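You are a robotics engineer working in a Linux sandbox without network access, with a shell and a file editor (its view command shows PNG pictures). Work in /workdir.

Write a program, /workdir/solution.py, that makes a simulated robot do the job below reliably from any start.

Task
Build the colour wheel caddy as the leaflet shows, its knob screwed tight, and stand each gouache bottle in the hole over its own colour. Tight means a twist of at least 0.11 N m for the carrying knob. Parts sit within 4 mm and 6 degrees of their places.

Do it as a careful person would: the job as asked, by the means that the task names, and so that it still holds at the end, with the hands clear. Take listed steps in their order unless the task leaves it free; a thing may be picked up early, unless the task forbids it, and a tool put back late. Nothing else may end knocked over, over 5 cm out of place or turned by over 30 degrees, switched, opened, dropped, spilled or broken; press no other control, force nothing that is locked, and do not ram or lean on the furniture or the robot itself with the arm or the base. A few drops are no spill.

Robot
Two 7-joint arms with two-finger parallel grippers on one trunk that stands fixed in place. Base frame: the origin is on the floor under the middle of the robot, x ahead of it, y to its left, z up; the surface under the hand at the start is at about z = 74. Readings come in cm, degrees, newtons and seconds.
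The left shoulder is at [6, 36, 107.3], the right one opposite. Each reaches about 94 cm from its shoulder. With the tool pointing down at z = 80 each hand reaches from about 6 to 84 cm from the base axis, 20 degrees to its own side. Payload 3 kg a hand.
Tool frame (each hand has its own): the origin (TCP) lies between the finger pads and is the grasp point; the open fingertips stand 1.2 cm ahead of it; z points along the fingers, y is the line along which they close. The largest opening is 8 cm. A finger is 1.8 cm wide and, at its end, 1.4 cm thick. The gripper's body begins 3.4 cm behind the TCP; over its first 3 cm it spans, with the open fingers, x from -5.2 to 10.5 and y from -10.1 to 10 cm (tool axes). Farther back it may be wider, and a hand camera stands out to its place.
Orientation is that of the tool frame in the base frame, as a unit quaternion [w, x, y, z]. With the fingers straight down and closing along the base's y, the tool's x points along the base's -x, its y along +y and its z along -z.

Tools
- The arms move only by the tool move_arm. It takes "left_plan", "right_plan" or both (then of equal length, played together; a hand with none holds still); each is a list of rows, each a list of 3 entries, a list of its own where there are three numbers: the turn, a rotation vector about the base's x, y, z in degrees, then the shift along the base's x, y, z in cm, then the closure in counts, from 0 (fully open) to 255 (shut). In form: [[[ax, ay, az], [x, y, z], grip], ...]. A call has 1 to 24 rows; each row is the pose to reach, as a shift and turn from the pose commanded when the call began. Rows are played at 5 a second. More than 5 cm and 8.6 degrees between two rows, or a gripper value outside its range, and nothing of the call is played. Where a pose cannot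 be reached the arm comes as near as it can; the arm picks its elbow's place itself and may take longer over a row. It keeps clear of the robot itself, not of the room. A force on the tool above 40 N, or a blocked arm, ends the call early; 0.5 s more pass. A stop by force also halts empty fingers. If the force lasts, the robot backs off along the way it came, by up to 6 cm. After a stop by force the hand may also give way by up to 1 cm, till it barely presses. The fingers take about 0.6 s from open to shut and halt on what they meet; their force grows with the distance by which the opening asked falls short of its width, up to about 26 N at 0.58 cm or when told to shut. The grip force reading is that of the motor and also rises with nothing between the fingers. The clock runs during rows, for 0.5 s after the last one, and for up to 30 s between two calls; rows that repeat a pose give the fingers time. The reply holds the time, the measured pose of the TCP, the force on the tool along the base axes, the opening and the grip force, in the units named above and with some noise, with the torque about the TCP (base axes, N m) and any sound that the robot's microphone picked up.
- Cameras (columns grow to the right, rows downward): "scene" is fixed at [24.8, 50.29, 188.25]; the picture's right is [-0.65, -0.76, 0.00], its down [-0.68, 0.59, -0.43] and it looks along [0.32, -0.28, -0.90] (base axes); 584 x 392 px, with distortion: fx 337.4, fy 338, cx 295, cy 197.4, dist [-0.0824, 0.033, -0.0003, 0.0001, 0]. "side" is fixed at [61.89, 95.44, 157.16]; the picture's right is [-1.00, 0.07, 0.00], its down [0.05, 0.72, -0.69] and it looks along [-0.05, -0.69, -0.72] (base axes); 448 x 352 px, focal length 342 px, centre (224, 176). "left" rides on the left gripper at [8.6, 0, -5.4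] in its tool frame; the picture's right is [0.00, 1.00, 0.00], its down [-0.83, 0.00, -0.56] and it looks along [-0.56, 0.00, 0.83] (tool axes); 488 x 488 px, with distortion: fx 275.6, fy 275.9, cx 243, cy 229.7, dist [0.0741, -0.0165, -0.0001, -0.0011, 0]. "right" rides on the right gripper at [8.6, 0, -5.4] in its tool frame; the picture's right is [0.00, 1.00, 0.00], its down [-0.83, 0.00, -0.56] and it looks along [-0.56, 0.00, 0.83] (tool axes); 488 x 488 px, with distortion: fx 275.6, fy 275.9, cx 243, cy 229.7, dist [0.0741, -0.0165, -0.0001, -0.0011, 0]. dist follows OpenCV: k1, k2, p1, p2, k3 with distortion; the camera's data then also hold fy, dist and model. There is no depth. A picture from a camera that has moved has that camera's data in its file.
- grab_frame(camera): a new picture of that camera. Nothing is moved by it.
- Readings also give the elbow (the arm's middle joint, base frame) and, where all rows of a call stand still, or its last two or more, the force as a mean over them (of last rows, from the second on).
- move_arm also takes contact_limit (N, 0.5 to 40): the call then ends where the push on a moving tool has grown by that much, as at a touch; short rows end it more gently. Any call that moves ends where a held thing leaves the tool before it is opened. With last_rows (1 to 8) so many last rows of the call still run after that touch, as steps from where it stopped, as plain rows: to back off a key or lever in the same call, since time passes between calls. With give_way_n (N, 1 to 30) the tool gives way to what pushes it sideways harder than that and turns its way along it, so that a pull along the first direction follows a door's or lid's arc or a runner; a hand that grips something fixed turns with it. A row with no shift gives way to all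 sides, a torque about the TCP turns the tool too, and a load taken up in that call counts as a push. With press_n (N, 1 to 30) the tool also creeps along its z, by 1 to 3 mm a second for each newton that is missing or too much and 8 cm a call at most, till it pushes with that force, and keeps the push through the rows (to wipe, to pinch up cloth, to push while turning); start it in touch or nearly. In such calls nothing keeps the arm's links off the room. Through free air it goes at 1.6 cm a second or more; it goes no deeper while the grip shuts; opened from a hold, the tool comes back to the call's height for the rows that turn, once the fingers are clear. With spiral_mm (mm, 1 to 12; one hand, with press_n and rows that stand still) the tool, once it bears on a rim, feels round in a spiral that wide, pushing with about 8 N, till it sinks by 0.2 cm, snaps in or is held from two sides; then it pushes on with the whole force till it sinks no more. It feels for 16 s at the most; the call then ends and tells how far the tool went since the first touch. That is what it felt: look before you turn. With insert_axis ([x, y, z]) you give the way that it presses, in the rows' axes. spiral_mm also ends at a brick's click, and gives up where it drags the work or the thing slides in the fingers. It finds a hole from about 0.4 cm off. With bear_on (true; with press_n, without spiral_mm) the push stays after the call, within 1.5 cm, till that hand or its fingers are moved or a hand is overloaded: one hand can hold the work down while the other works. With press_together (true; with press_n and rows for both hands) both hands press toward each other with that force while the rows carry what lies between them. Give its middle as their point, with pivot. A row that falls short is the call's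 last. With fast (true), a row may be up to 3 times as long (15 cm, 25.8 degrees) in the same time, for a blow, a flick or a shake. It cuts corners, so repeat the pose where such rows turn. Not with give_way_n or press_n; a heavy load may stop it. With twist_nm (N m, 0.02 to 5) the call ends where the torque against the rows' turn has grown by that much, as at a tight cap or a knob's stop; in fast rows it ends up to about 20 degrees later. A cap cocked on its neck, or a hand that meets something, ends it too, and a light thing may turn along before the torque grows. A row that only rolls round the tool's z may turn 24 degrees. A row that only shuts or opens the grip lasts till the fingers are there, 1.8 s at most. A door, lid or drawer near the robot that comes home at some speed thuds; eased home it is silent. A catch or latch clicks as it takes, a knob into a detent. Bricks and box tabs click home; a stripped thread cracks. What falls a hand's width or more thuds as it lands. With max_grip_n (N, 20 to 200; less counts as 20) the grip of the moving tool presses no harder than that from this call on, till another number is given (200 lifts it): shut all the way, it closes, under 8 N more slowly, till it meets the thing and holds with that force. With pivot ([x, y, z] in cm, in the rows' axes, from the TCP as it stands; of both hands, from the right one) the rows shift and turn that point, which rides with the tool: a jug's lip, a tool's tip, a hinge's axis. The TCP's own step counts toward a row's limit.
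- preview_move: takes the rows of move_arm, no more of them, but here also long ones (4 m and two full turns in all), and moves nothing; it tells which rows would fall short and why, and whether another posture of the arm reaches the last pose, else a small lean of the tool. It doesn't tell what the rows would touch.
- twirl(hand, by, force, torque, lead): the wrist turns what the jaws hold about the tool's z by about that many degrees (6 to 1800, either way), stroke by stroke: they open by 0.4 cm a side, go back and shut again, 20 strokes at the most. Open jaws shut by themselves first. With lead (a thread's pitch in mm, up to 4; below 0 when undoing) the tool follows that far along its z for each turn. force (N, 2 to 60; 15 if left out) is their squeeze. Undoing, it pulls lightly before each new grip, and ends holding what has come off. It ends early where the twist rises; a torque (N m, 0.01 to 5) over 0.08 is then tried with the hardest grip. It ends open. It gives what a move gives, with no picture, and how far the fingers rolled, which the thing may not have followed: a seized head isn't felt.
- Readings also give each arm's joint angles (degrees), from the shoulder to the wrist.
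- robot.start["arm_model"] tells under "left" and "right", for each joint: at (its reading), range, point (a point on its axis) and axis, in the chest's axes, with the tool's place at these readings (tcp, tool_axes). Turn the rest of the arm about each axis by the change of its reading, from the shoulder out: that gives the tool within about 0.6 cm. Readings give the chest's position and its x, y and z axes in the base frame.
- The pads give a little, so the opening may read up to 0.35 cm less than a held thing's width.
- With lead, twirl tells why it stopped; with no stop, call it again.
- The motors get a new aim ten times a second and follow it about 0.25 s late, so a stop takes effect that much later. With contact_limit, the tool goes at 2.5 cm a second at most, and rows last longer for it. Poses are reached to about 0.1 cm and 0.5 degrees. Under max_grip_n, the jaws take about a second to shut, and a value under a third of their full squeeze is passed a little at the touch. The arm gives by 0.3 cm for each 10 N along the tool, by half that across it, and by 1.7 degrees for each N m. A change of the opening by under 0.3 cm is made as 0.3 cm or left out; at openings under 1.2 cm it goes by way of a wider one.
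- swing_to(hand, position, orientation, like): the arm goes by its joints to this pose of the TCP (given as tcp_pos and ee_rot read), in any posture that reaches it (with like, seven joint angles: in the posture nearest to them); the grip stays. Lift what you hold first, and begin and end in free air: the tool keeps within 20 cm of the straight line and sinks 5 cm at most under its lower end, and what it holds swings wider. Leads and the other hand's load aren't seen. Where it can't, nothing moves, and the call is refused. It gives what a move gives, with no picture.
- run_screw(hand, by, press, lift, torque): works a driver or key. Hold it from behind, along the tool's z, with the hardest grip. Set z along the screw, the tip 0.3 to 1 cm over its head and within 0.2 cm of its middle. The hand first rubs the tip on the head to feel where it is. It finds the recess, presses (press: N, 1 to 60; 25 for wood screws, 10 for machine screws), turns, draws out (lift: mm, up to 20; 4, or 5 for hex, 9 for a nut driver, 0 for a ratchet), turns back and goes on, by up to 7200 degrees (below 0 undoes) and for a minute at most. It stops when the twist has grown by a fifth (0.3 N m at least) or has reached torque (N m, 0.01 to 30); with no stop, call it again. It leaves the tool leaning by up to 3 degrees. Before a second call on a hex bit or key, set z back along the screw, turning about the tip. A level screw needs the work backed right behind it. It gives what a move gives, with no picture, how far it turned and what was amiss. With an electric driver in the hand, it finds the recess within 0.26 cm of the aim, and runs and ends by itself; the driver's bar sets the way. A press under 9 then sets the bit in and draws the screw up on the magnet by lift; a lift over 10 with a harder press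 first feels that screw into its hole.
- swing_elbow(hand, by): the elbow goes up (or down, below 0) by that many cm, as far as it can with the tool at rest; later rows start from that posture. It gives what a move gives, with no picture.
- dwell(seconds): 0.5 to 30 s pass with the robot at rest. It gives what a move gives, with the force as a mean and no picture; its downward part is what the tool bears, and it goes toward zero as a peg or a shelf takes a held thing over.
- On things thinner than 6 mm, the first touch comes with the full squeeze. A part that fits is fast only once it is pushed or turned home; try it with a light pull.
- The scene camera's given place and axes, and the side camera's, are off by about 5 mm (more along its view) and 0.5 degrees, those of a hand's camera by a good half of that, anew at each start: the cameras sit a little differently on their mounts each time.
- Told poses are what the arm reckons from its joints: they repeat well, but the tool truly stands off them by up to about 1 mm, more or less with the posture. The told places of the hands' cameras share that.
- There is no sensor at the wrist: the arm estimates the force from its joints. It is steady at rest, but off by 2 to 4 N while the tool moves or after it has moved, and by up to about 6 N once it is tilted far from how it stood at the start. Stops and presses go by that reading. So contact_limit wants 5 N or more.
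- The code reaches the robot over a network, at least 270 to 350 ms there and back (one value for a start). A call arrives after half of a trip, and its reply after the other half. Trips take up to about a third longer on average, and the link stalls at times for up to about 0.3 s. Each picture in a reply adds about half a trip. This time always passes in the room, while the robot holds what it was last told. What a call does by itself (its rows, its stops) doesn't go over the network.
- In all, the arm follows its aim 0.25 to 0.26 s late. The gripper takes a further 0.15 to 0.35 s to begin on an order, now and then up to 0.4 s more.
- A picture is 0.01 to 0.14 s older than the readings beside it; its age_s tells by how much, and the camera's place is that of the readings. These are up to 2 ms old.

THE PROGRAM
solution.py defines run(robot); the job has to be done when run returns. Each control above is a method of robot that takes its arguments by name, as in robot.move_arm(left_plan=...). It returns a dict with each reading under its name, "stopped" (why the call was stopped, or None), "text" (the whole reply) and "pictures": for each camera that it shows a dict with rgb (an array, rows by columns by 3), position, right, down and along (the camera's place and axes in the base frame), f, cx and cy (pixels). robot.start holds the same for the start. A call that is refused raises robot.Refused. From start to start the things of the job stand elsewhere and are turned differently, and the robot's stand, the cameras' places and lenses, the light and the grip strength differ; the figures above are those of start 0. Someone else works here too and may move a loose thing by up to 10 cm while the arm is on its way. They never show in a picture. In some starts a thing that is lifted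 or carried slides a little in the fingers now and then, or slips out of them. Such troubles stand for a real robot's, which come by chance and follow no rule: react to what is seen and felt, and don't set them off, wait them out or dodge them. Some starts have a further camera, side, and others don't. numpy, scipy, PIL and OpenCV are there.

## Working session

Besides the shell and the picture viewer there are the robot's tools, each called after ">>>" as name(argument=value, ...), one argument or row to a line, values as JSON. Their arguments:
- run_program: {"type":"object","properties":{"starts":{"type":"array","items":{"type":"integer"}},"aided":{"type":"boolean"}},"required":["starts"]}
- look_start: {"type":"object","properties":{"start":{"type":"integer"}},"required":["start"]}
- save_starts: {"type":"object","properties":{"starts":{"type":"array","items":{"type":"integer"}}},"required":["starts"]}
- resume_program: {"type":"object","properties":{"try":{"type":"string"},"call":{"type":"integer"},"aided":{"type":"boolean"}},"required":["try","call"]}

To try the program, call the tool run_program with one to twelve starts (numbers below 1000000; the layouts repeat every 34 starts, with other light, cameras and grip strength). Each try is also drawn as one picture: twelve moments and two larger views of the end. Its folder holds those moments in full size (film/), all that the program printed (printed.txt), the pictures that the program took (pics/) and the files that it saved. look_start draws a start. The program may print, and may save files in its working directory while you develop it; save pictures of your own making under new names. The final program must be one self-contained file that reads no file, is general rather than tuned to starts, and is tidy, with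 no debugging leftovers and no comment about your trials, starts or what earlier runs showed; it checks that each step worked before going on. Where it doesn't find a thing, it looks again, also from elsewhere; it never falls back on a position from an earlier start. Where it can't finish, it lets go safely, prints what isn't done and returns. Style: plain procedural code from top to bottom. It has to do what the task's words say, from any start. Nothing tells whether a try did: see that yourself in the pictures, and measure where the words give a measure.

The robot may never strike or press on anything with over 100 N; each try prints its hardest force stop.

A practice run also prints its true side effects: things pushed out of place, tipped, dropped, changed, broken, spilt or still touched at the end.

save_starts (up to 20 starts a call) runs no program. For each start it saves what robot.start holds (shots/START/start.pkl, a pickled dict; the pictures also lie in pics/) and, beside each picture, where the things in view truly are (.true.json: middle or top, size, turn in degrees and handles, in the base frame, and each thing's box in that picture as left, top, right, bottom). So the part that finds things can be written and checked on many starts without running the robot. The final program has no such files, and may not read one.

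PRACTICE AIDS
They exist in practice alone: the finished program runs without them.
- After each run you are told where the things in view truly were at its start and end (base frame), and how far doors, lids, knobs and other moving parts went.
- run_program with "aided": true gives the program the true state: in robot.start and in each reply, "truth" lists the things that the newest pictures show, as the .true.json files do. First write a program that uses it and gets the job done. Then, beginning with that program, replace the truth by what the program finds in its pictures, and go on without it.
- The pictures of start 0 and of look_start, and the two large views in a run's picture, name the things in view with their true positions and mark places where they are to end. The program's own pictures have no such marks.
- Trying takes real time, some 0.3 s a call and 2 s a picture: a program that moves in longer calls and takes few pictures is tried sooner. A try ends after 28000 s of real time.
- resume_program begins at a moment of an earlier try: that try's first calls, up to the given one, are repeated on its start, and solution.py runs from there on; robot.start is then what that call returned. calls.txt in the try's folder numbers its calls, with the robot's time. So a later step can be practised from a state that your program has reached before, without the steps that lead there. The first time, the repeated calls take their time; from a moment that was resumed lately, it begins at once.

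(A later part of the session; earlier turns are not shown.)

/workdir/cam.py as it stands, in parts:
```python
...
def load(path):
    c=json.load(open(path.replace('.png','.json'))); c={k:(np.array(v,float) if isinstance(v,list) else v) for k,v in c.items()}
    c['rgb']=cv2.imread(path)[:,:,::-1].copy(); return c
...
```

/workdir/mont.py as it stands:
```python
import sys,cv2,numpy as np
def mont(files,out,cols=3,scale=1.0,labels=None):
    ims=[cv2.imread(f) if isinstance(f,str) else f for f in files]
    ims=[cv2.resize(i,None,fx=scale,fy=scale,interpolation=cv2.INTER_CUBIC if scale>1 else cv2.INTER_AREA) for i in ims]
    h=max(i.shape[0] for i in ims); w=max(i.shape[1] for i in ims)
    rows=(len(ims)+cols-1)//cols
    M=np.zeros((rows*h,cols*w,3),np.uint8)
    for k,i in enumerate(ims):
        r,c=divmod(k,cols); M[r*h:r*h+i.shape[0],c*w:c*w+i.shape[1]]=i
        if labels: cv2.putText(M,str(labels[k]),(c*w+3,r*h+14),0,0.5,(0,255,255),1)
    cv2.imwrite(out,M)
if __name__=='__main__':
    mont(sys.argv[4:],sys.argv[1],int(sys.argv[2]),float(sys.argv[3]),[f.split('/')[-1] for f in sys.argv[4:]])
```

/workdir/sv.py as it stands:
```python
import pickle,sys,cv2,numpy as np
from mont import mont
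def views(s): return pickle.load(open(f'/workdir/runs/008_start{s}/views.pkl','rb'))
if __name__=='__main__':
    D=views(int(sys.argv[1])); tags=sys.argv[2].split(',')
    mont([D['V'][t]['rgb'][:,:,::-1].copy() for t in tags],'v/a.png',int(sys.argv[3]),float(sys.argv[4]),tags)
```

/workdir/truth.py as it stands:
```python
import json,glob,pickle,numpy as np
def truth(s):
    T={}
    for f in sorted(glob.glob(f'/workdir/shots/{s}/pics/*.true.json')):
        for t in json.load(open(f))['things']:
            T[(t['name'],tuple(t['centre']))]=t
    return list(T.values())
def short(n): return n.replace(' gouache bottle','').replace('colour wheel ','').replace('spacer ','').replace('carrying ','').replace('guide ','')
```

View /workdir/v/a.png

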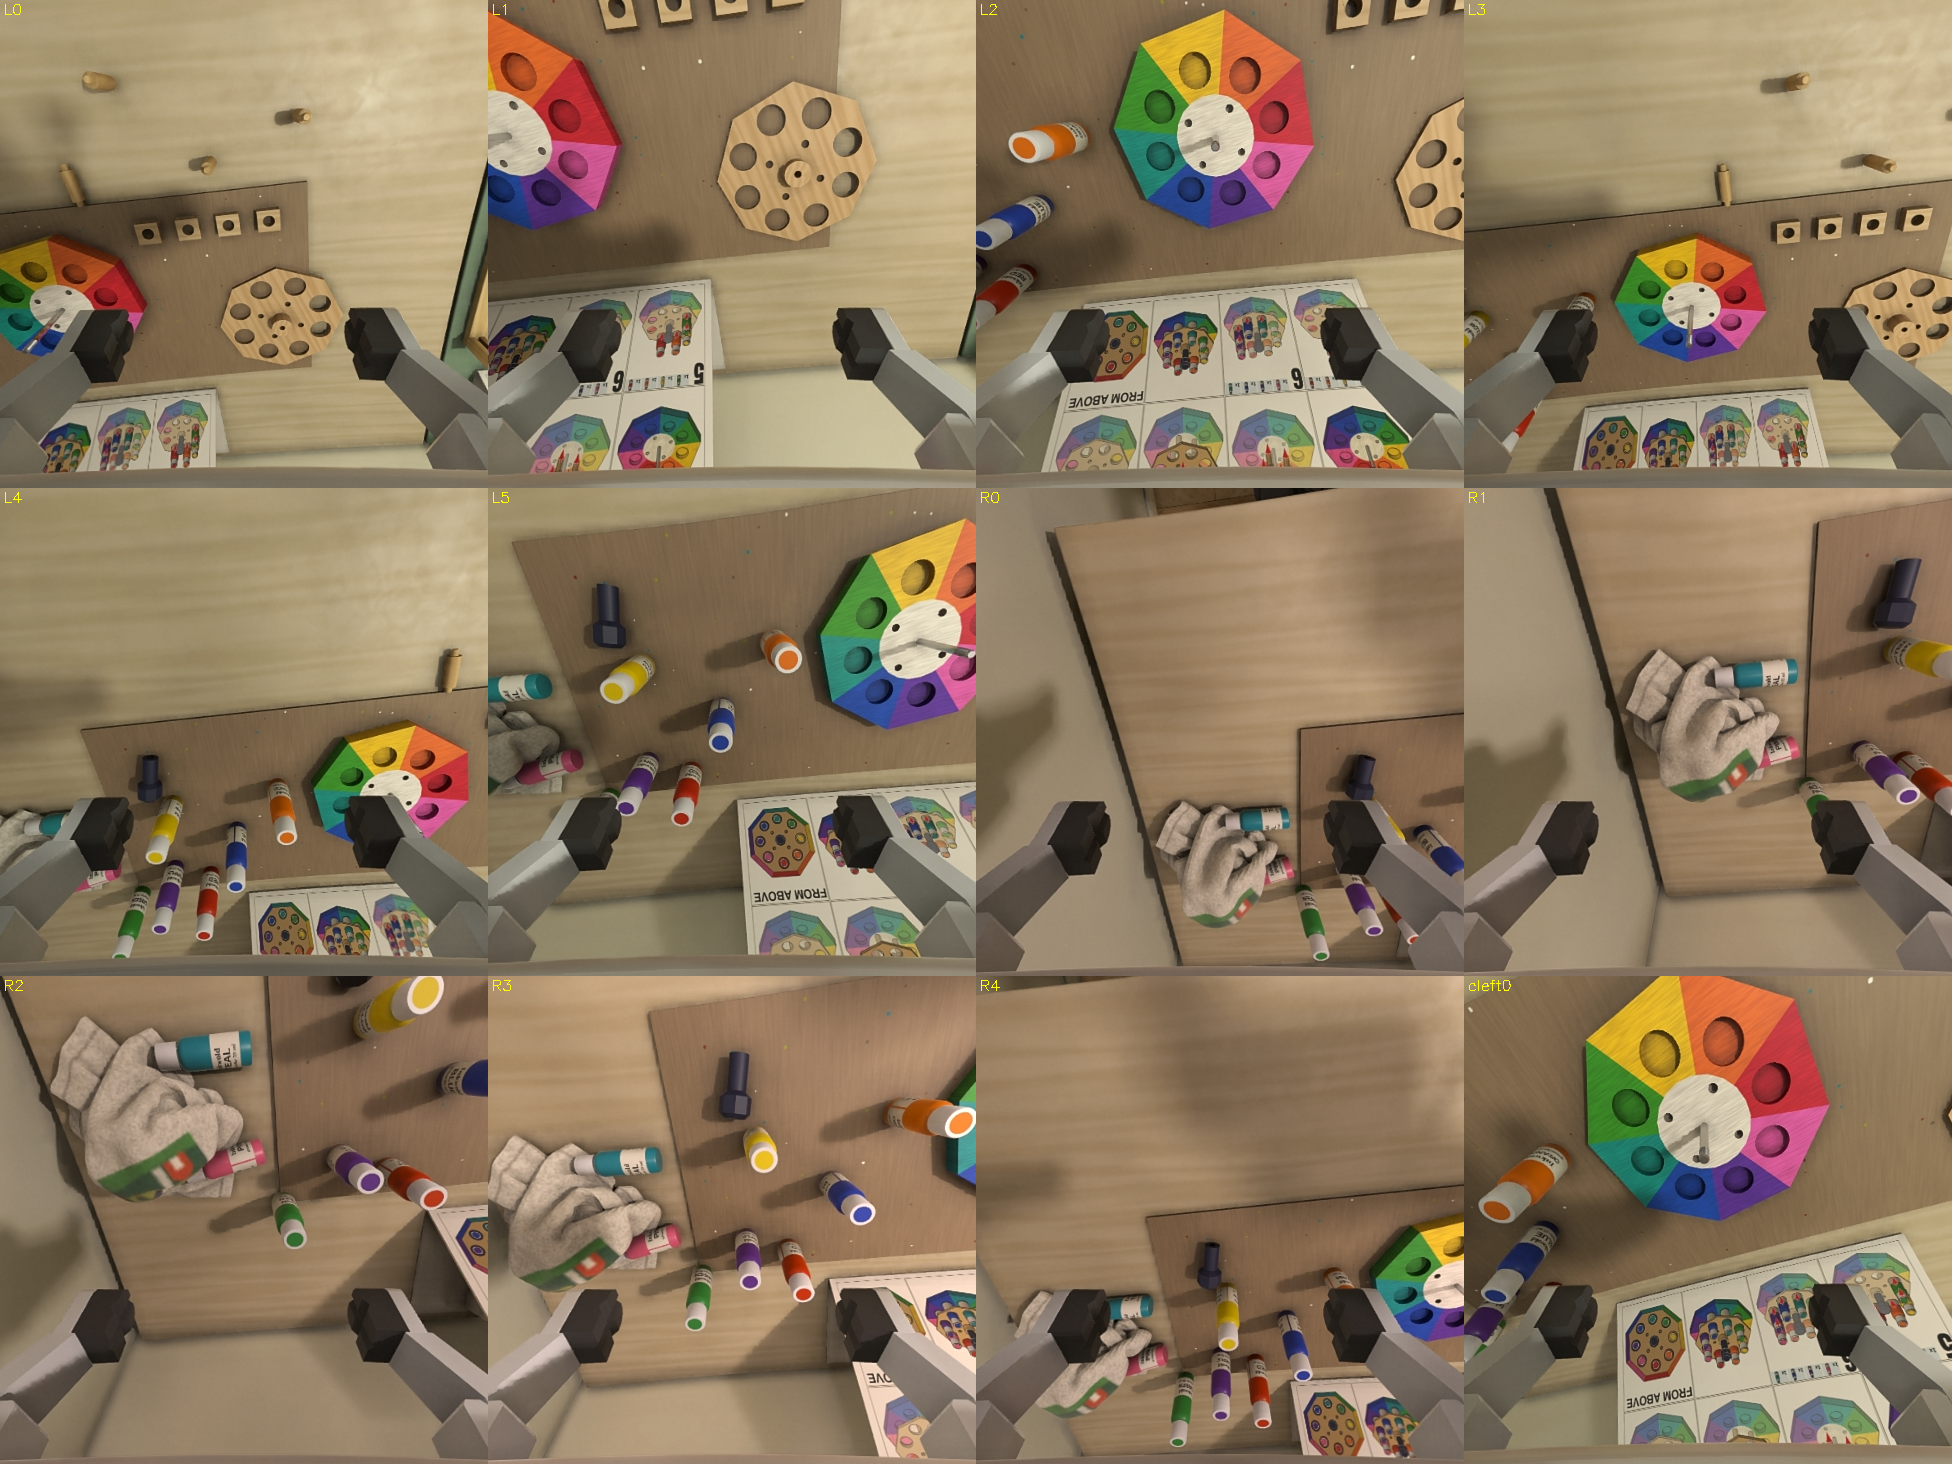

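```bash
cd /workdir; cat > lay.py <<'E'
from truth import *
SL=np.array([6,36.]);SR=np.array([6,-36.])
for s in range(34):
    T=truth(s); o=f'{s:2d} '
    g=lambda n:[t for t in T if n in t['name']]
    d=lambda t:(np.linalg.norm(t['centre'][:2]-SL),np.linalg.norm(t['centre'][:2]-SR))
    for n in('base','plate','knob'):
        for t in g(n): o+='%s %.0f,%.0f L%.0f R%.0f | '%(n[0],*t['centre'][:2],*d(t))
    o+='pil '+' '.join('%.0f%s'%(d(t)[0],'~' if t.get('tilt',0)>30 else '') for t in g('pillar'))
    o+=' | bot '+' '.join('%.0f%s'%(d(t)[1],'~' if t.get('tilt',0)>30 else '') for t in g('bottle'))
    print(o)
E
python3 lay.py; python3 -c "
from truth import *
for t in truth(0): print(t)" | cut -c1-260
```

```text
 0 b 62,22 L58 R81 | p 66,54 L63 R109 | k 59,-13 L73 R58 | pil 35 36 27 39~ | bot 81 70 64 82 63~ 74 77 74~
 1 b 72,5 L73 R78 | p 82,29 L77 R100 | k 50,-22 L73 R46 | pil 62 46 50 61 | bot 81 88 63 70 62 71 79 68
 2 b 65,5 L67 R71 | p 68,45 L63 R102 | k 57,-35 L87 R51 | pil 44 41 41 54 | bot 63 83 84~ 79 65 87 74 78
 3 b 69,5 L70 R75 | p 75,28 L70 R94 | k 53,-16 L70 R51 | pil 53 49 58 51 | bot 67 88 68 60 60 85 74 77
 4 b 71,-0 L75 R74 | p 78,26 L73 R95 | k 58,-25 L80 R53 | pil 55 50 54 58 | bot 70~ 79 71 61 63 72 87~ 66
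 5 b 67,14 L65 R79 | p 73,45 L68 R105 | k 65,-18 L81 R62 | pil 50 54 46 37 | bot 82 77 75 62 70 91 76 87~
 6 b 65,-2 L70 R68 | p 65,28 L60 R87 | k 59,-26 L82 R54 | pil 27 40 43 53 | bot 85~ 76 59 66 68 83 61 60
 7 b 64,10 L64 R74 | p 67,36 L61 R94 | k 52,-11 L65 R52 | pil 35 54 52 42 | bot 61 87 66 88~ 63 84 69~ 72
 8 b 75,2 L77 R79 | p 85,34 L79 R105 | k 60,-18 L76 R57 | pil 54 57 64 54 | bot 76 95 81 86~ 75 71 65 64
 9 b 68,6 L69 R75 | p 76,29 L71 R96 | k 58,-16 L73 R56 | pil 53 64~ 60 58 | bot 57 86 64 84~ 62 78 60 67
10 b 77,12 L75 R85 | p 72,48 L67 R107 | k 48,-17 L68 R46 | pil 50 42 34 57 | bot 82~ 85 81 79 66 78 62 70
11 b 64,2 L68 R69 | p 70,32 L64 R94 | k 48,-21 L71 R44 | pil 35 45 50~ 52 | bot 67~ 85 58 71 66 72 80 70
12 b 71,15 L68 R82 | p 68,41 L62 R98 | k 55,-10 L68 R55 | pil 51 34 34 48 | bot 69 76 70 62 78 65 56~ 85
13 b 63,-6 L71 R64 | p 69,26 L63 R89 | k 53,-42 L91 R47 | pil 48 45 45 69 | bot 59 74 53 66 80~ 59 73 57
14 b 71,-7 L78 R71 | p 80,22 L75 R94 | k 53,-24 L76 R48 | pil 44 53 60 56 | bot 62 80 67 67 63 84 63 82
15 b 66,-4 L72 R67 | p 70,25 L64 R88 | k 56,-26 L80 R51 | pil 41~ 40 54 49 | bot 67 84 74 62 75 87 81 69
16 b 77,-3 L81 R79 | p 78,28 L72 R96 | k 57,-27 L81 R52 | pil 57 60 51 56 | bot 81 66 74 79 70 72 63 64
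17 b 67,0 L71 R71 | p 76,26 L71 R94 | k 57,-26 L80 R52 | pil 49 57 45 53 | bot 86~ 70 59 73~ 60 83 71 85~
18 b 74,10 L73 R82 | p 70,34 L64 R95 | k 58,-22 L78 R54 | pil 38 47 44 60 | bot 69 79 61~ 85~ 59 64 75 69
19 b 66,22 L61 R84 | p 68,52 L64 R107 | k 44,-8 L58 R48 | pil 39 45 44 65 | bot 88~ 91 89~ 74~ 69 83 78 61
20 b 70,18 L67 R84 | p 75,55 L71 R114 | k 68,-6 L75 R69 | pil 53 46 50 58~ | bot 80 99 69 86 73 84 76 88
21 b 65,13 L63 R76 | p 69,36 L63 R96 | k 56,-12 L70 R56 | pil 43 52 43 51 | bot 81 84 69 77~ 68 87 85~ 61
22 b 67,8 L67 R75 | p 77,35 L71 R100 | k 54,-19 L73 R51 | pil 53 55 48 49 | bot 69 82 63 76 60 88 87~ 62~
23 b 64,-2 L69 R67 | p 69,33 L63 R94 | k 47,-22 L71 R43 | pil 48 51 40 56 | bot 62 82 55 82~ 64 76 74 70
24 b 69,9 L68 R77 | p 81,37 L75 R105 | k 62,-16 L76 R59 | pil 49 57 59 47 | bot 77 85 85~ 72 73 68 81 60
25 b 65,-0 L69 R69 | p 74,34 L68 R97 | k 44,-21 L68 R41 | pil 42 49 42 56 | bot 59 76 55 71 57 83 61 71
26 b 65,16 L62 R79 | p 73,43 L68 R104 | k 53,-11 L66 R53 | pil 48 51 43 43 | bot 87~ 97 61 89~ 68 87 73 71
27 b 68,13 L67 R79 | p 68,44 L62 R101 | k 58,-15 L73 R56 | pil 40 42 55 48 | bot 79 70 65~ 89~ 74 71 73~ 66
28 b 65,-5 L72 R67 | p 77,25 L71 R93 | k 51,-29 L79 R45 | pil 44 56 46 66 | bot 59 64 67 58~ 58 80 75 61~
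29 b 67,6 L68 R74 | p 73,43 L67 R104 | k 49,-19 L70 R46 | pil 48 41 44 56 | bot 55 73 57~ 69 61 82 76 60
30 b 68,9 L68 R76 | p 71,41 L66 R101 | k 53,-14 L68 R52 | pil 45 52 48 48 | bot 67 85 72~ 78 71 70 58 87~
31 b 67,4 L69 R73 | p 75,39 L69 R102 | k 40,-11 L58 R42 | pil 50 43 47~ 49 | bot 66 79 75 75 64 83 56 52~
32 b 68,1 L71 R72 | p 73,26 L68 R92 | k 63,-32 L89 R57 | pil 50 52 55 51 | bot 68 76 64 74 81 83 83 66~
33 b 80,10 L78 R87 | p 78,40 L72 R105 | k 62,-17 L77 R59 | pil 52 50 53 60 | bot 87~ 76 63 75 69 70 82 71
{'name': 'colour wheel base', 'centre': [62.1, 21.9, 79.4], 'size': [21.0, 21.0, 9.6], 'yaw': 18.0, 'tilt': 0, 'foot_top_z': [74.6, 84.2], 'box': [171, 157, 242, 214]}
{'name': 'spacer pillar', 'centre': [35.8, 54.8, 76.8], 'size': [1.5, 1.5, 5.6], 'yaw': 166.0, 'tilt': 0, 'foot_top_z': [74.0, 79.6], 'box': [309, 263, 318, 276]}
{'name': 'spacer pillar', 'centre': [41.1, 44.3, 76.8], 'size': [1.5, 1.5, 5.6], 'yaw': -67.0, 'tilt': 0, 'foot_top_z': [74.0, 79.6], 'box': [282, 230, 289, 243]}
{'name': 'spacer pillar', 'centre': [32.6, 33.7, 76.8], 'size': [1.5, 1.5, 5.6], 'yaw': 30.0, 'tilt': 0, 'foot_top_z': [74.0, 79.6], 'box': [303, 199, 310, 212]}
{'name': 'spacer pillar', 'centre': [44.1, 26.7, 74.8], 'size': [1.5, 1.5, 5.6], 'yaw': 98.0, 'tilt': 90, 'foot_top_z': [73.8, 75.8], 'box': [255, 191, 273, 197]}
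{'name': 'guide plate', 'centre': [66.3, 54.3, 75.7], 'size': [18.2, 18.2, 2.2], 'yaw': -150.0, 'tilt': 0, 'foot_top_z': [74.6, 76.8], 'box': [157, 247, 233, 318]}
{'name': 'red gouache bottle', 'centre': [81.2, -5.7, 79.6], 'size': [3.2, 3.2, 10.0], 'yaw': 145.0, 'tilt': 0, 'foot_top_z': [74.6, 84.6], 'box': [146, 111, 158, 137]}
{'name': 'orange gouache bottle', 'centre': [62.2, 5.6, 79.6], 'size': [3.2, 3.2, 10.0], 'yaw': 154.0, 'tilt': 0, 'foot_top_z': [74.6, 84.6], 'box': [199, 128, 209, 155]}
{'name': 'yellow gouache bottle', 'centre': [65.2, -10.9, 79.6], 'size': [3.2, 3.2, 10.0], 'yaw': 89.0, 'tilt': 0, 'foot_top_z': [74.6, 84.6], 'box': [190, 101, 200, 126]}
{'name': 'green gouache bottle', 'centre': [85.8, -18.5, 79.6], 'size': [3.2, 3.2, 10.0], 'yaw': -27.0, 'tilt': 0, 'foot_top_z': [74.6, 84.6], 'box': [137, 91, 148, 117]}
{'name': 'teal gouache bottle', 'centre': [68.0, -28.1, 75.6], 'size': [3.2, 3.2, 10.0], 'yaw': -175.0, 'tilt': 90, 'foot_top_z': [73.3, 77.8], 'box': [184, 88, 193, 107]}
{'name': 'blue gouache bottle', 'centre': [70.9, -0.8, 79.6], 'size': [3.2, 3.2, 10.0], 'yaw': 101.0, 'tilt': 0, 'foot_top_z': [74.6, 84.6], 'box': [175, 118, 185, 144]}
{'name': 'purple gouache bottle', 'centre': [79.4, -11.9, 79.6], 'size': [3.2, 3.2, 10.0], 'yaw': -36.0, 'tilt': 0, 'foot_top_z': [74.6, 84.6], 'box': [152, 101, 163, 126]}
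{'name': 'pink gouache bottle', 'centre': [79.8, -26.4, 76.1], 'size': [3.2, 3.2, 10.0], 'yaw': 15.0, 'tilt': 84, 'foot_top_z': [73.8, 78.4], 'box': [154, 90, 167, 110]}
{'name': 'carrying knob', 'centre': [59.3, -13.4, 76.2], 'size': [3.6, 3.6, 6.5], 'yaw': 175.0, 'tilt': 81, 'foot_top_z': [73.9, 78.5], 'box': [202, 111, 219, 120]}
{'name': 'painted t-shirt', 'centre': [76.1, -34.2, 76.9], 'corners': [[64.9, -40.0, 74.8], [73.6, -44.6, 74.2], [85.1, -25.9, 74.4], [80.0, -23.4, 74.2]], 'top_z': 84.3, 'own_corners': [[74.7, -26.2, 74.2], [76.3, -33.4, 74.1], [66.9, -40.1, 74.1], [83.1, -27
```

```bash
cd /workdir; python3 -c "
from sv import *
ims=[];lb=[]
for s in (7,11,16,19,28):
    D=views(s)
    for t in ('L0','L3','R1','R3'):
        ims.append(D['V'][t]['rgb'][:400,:,::-1].copy()); lb.append(f'{s} {t}')
mont(ims,'v/a.png',4,1,lb)"
```

```text
(no output)
```

View /workdir/v/a.png

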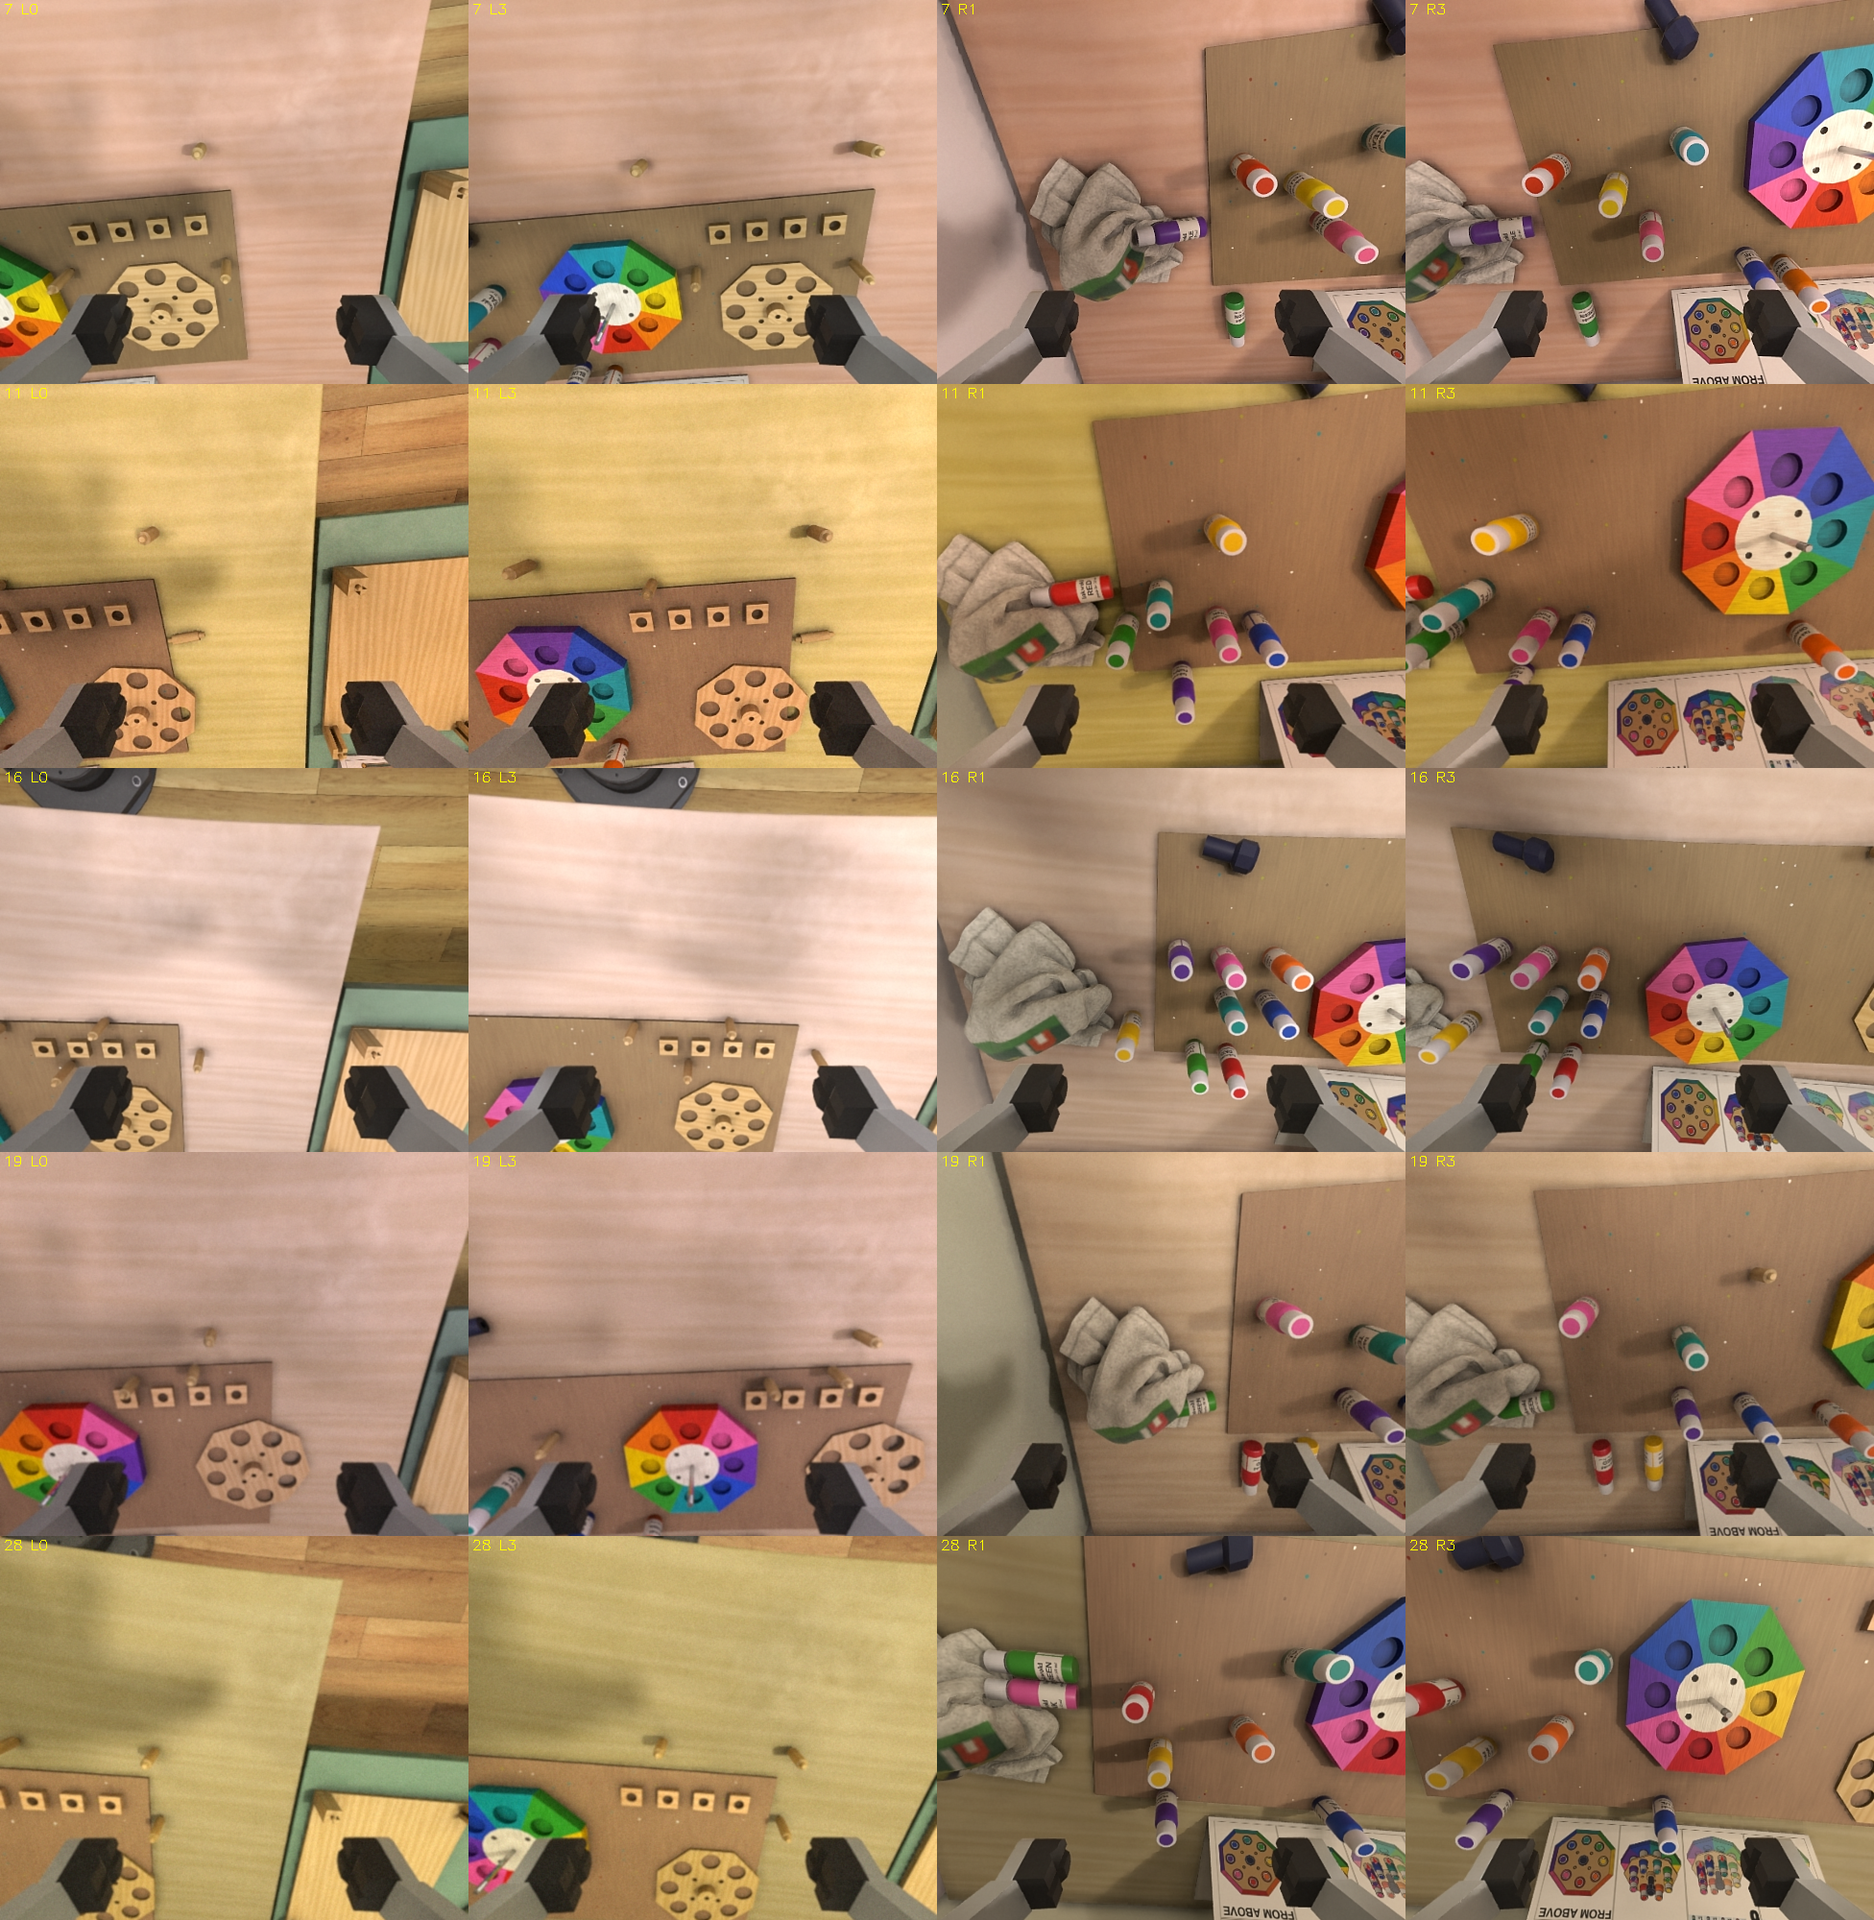

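```bash
cd /workdir; python3 -c "
from sv import *
np.set_printoptions(precision=6,suppress=True)
D=views(0); v=D['V']['cleft1']
print({k:x for k,x in v.items() if k!='rgb'})
import pickle
s=pickle.load(open('shots/0/start.pkl','rb')); print({k:x for k,x in s.items() if k not in('pictures','text','truth')})
ims=[]
for s in (0,7,11,16,19,28):
    ims.append(views(s)['V']['up']['rgb'][:,:,::-1].copy())
mont(ims,'v/a.png',3,1)
"
```

```text
{'position': array([ 61.22,  30.38, 102.47]), 'right': array([ 0.9947,  0.1028, -0.0033]), 'down': array([ 0.087 , -0.8233,  0.561 ]), 'along': array([ 0.055 , -0.5583, -0.8278]), 'f': 275.6, 'cx': 243.0, 'cy': 229.7, 'fy': 275.9, 'dist': array([ 0.0741, -0.0165, -0.0001, -0.0011,  0.    ]), 'model': 'radial', 'age_s': 0.044, 'tool': (array([62.08, 21.85, 97.03]), array([[-0.101718,  0.994809, -0.002826],
       [ 0.994813,  0.101718, -0.000144],
       [ 0.000144, -0.002826, -0.999996]])), 'width': 8.0, 'hand': 'left'}
{'stopped': None, 't': 0.0, 'left_tcp_pos': [54.41, 37.27, 100.01], 'left_ee_rot': [-0.001, 0.0, 1.0, 0.0], 'left_wrist_force': [0.0, 0.0, 0.0], 'left_torque': [0.0, 0.0, 0.0], 'left_gripper_width': 8.0, 'left_grip_force': 0.1, 'left_joint angles': [-1.5, -5.5, 0.0, 136.3, 0.0, 49.3, -1.6], 'left_elbow': [11.2, 36.11, 139.49], 'right_tcp_pos': [63.06, -19.05, 102.42], 'right_ee_rot': [0.0, 0.001, 1.0, 0.0], 'right_wrist_force': [0.0, 0.0, 0.0], 'right_torque': [0.0, 0.0, 0.0], 'right_gripper_width': 8.0, 'right_grip_force': 0.0, 'right_joint angles': [12.5, 10.7, 4.2, 111.9, -0.9, 57.5, 17.2], 'right_elbow': [19.49, -32.4, 136.78], 'chest position': [0.01, -0.01, 107.31], 'chest axes': [[1.0, -0.0004, 0.0], [0.0004, 1.0, 0.0], [0.0, 0.0, 1.0]], 'arm_model': {'left': {'at': [-1.51, -5.54, -0.03, 136.3, 0.01, 49.3, -1.57],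 'range': [[-164.0, 164.0], [-99.0, 99.0], [-164.0, 164.0], [6.0, 174.0], [-164.0, 164.0], [-33.0, 179.0], [-209.0, 119.0]], 'point': [[6.0, 36.0, 0.0], [6.0, 36.0, 0.0], [2.95, 35.92, 31.45], [11.16, 36.14, 32.25], [45.62, 37.07, 13.43], [45.62, 37.07, 13.43], [54.41, 37.3, 2.72]], 'axis': [[0.0, 0.0, -1.0], [-0.0263, 0.9997, 0.0], [0.0965, 0.0025, -0.9953], [-0.0269, 0.9996, -0.0001], [-0.7572, -0.0203, 0.6529], [-0.027, 0.9996, -0.0002], [0.001, 0.0002, 1.0]], 'slides': [False, False, False, False, False, False, False], 'tcp': [54.39, 37.3, -7.28], 'tool_axes': [[-1.0, 0.0004, 0.001], [0.0004, 1.0, -0.0002], [-0.001, -0.0002, -1.0]]}, 'right': {'at': [12.53, 10.66, 4.23, 111.93, -0.92, 57.46, 17.22], 'range': [[-164.0, 164.0], [-99.0, 99.0], [-164.0, 164.0], [6.0, 174.0], [-164.0, 164.0], [-33.0, 179.0], [-209.0, 119.0]], 'point': [[6.0, -36.0, 0.0], [6.0, -36.0, 0.0], [11.71, -34.73, 31.05], [19.47, -32.38, 29.53], [54.67, -21.63, 15.82], [54.67, -21.63, 15.82], [63.07, -19.03, 5.12]], 'axis': [[0.0, 0.0, 1.0], [-0.217, 0.9762, 0.0], [0.1805, 0.0401, 0.9827], [-0.2872, 0.9578, 0.0136], [0.8052, 0.2491, -0.5382], [-0.2955, 0.9554, 0.0001], [-0.0003, 0.0, -1.0]], 'slides': [False, False, False, False, False, False, False], 'tcp': [63.07, -19.03, -4.88], 'tool_axes': [[-1.0, 0.0006, 0.0003], [0.0006, 1.0, 0.0], [-0.0003, 0.0, -1.0]]}}}
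```

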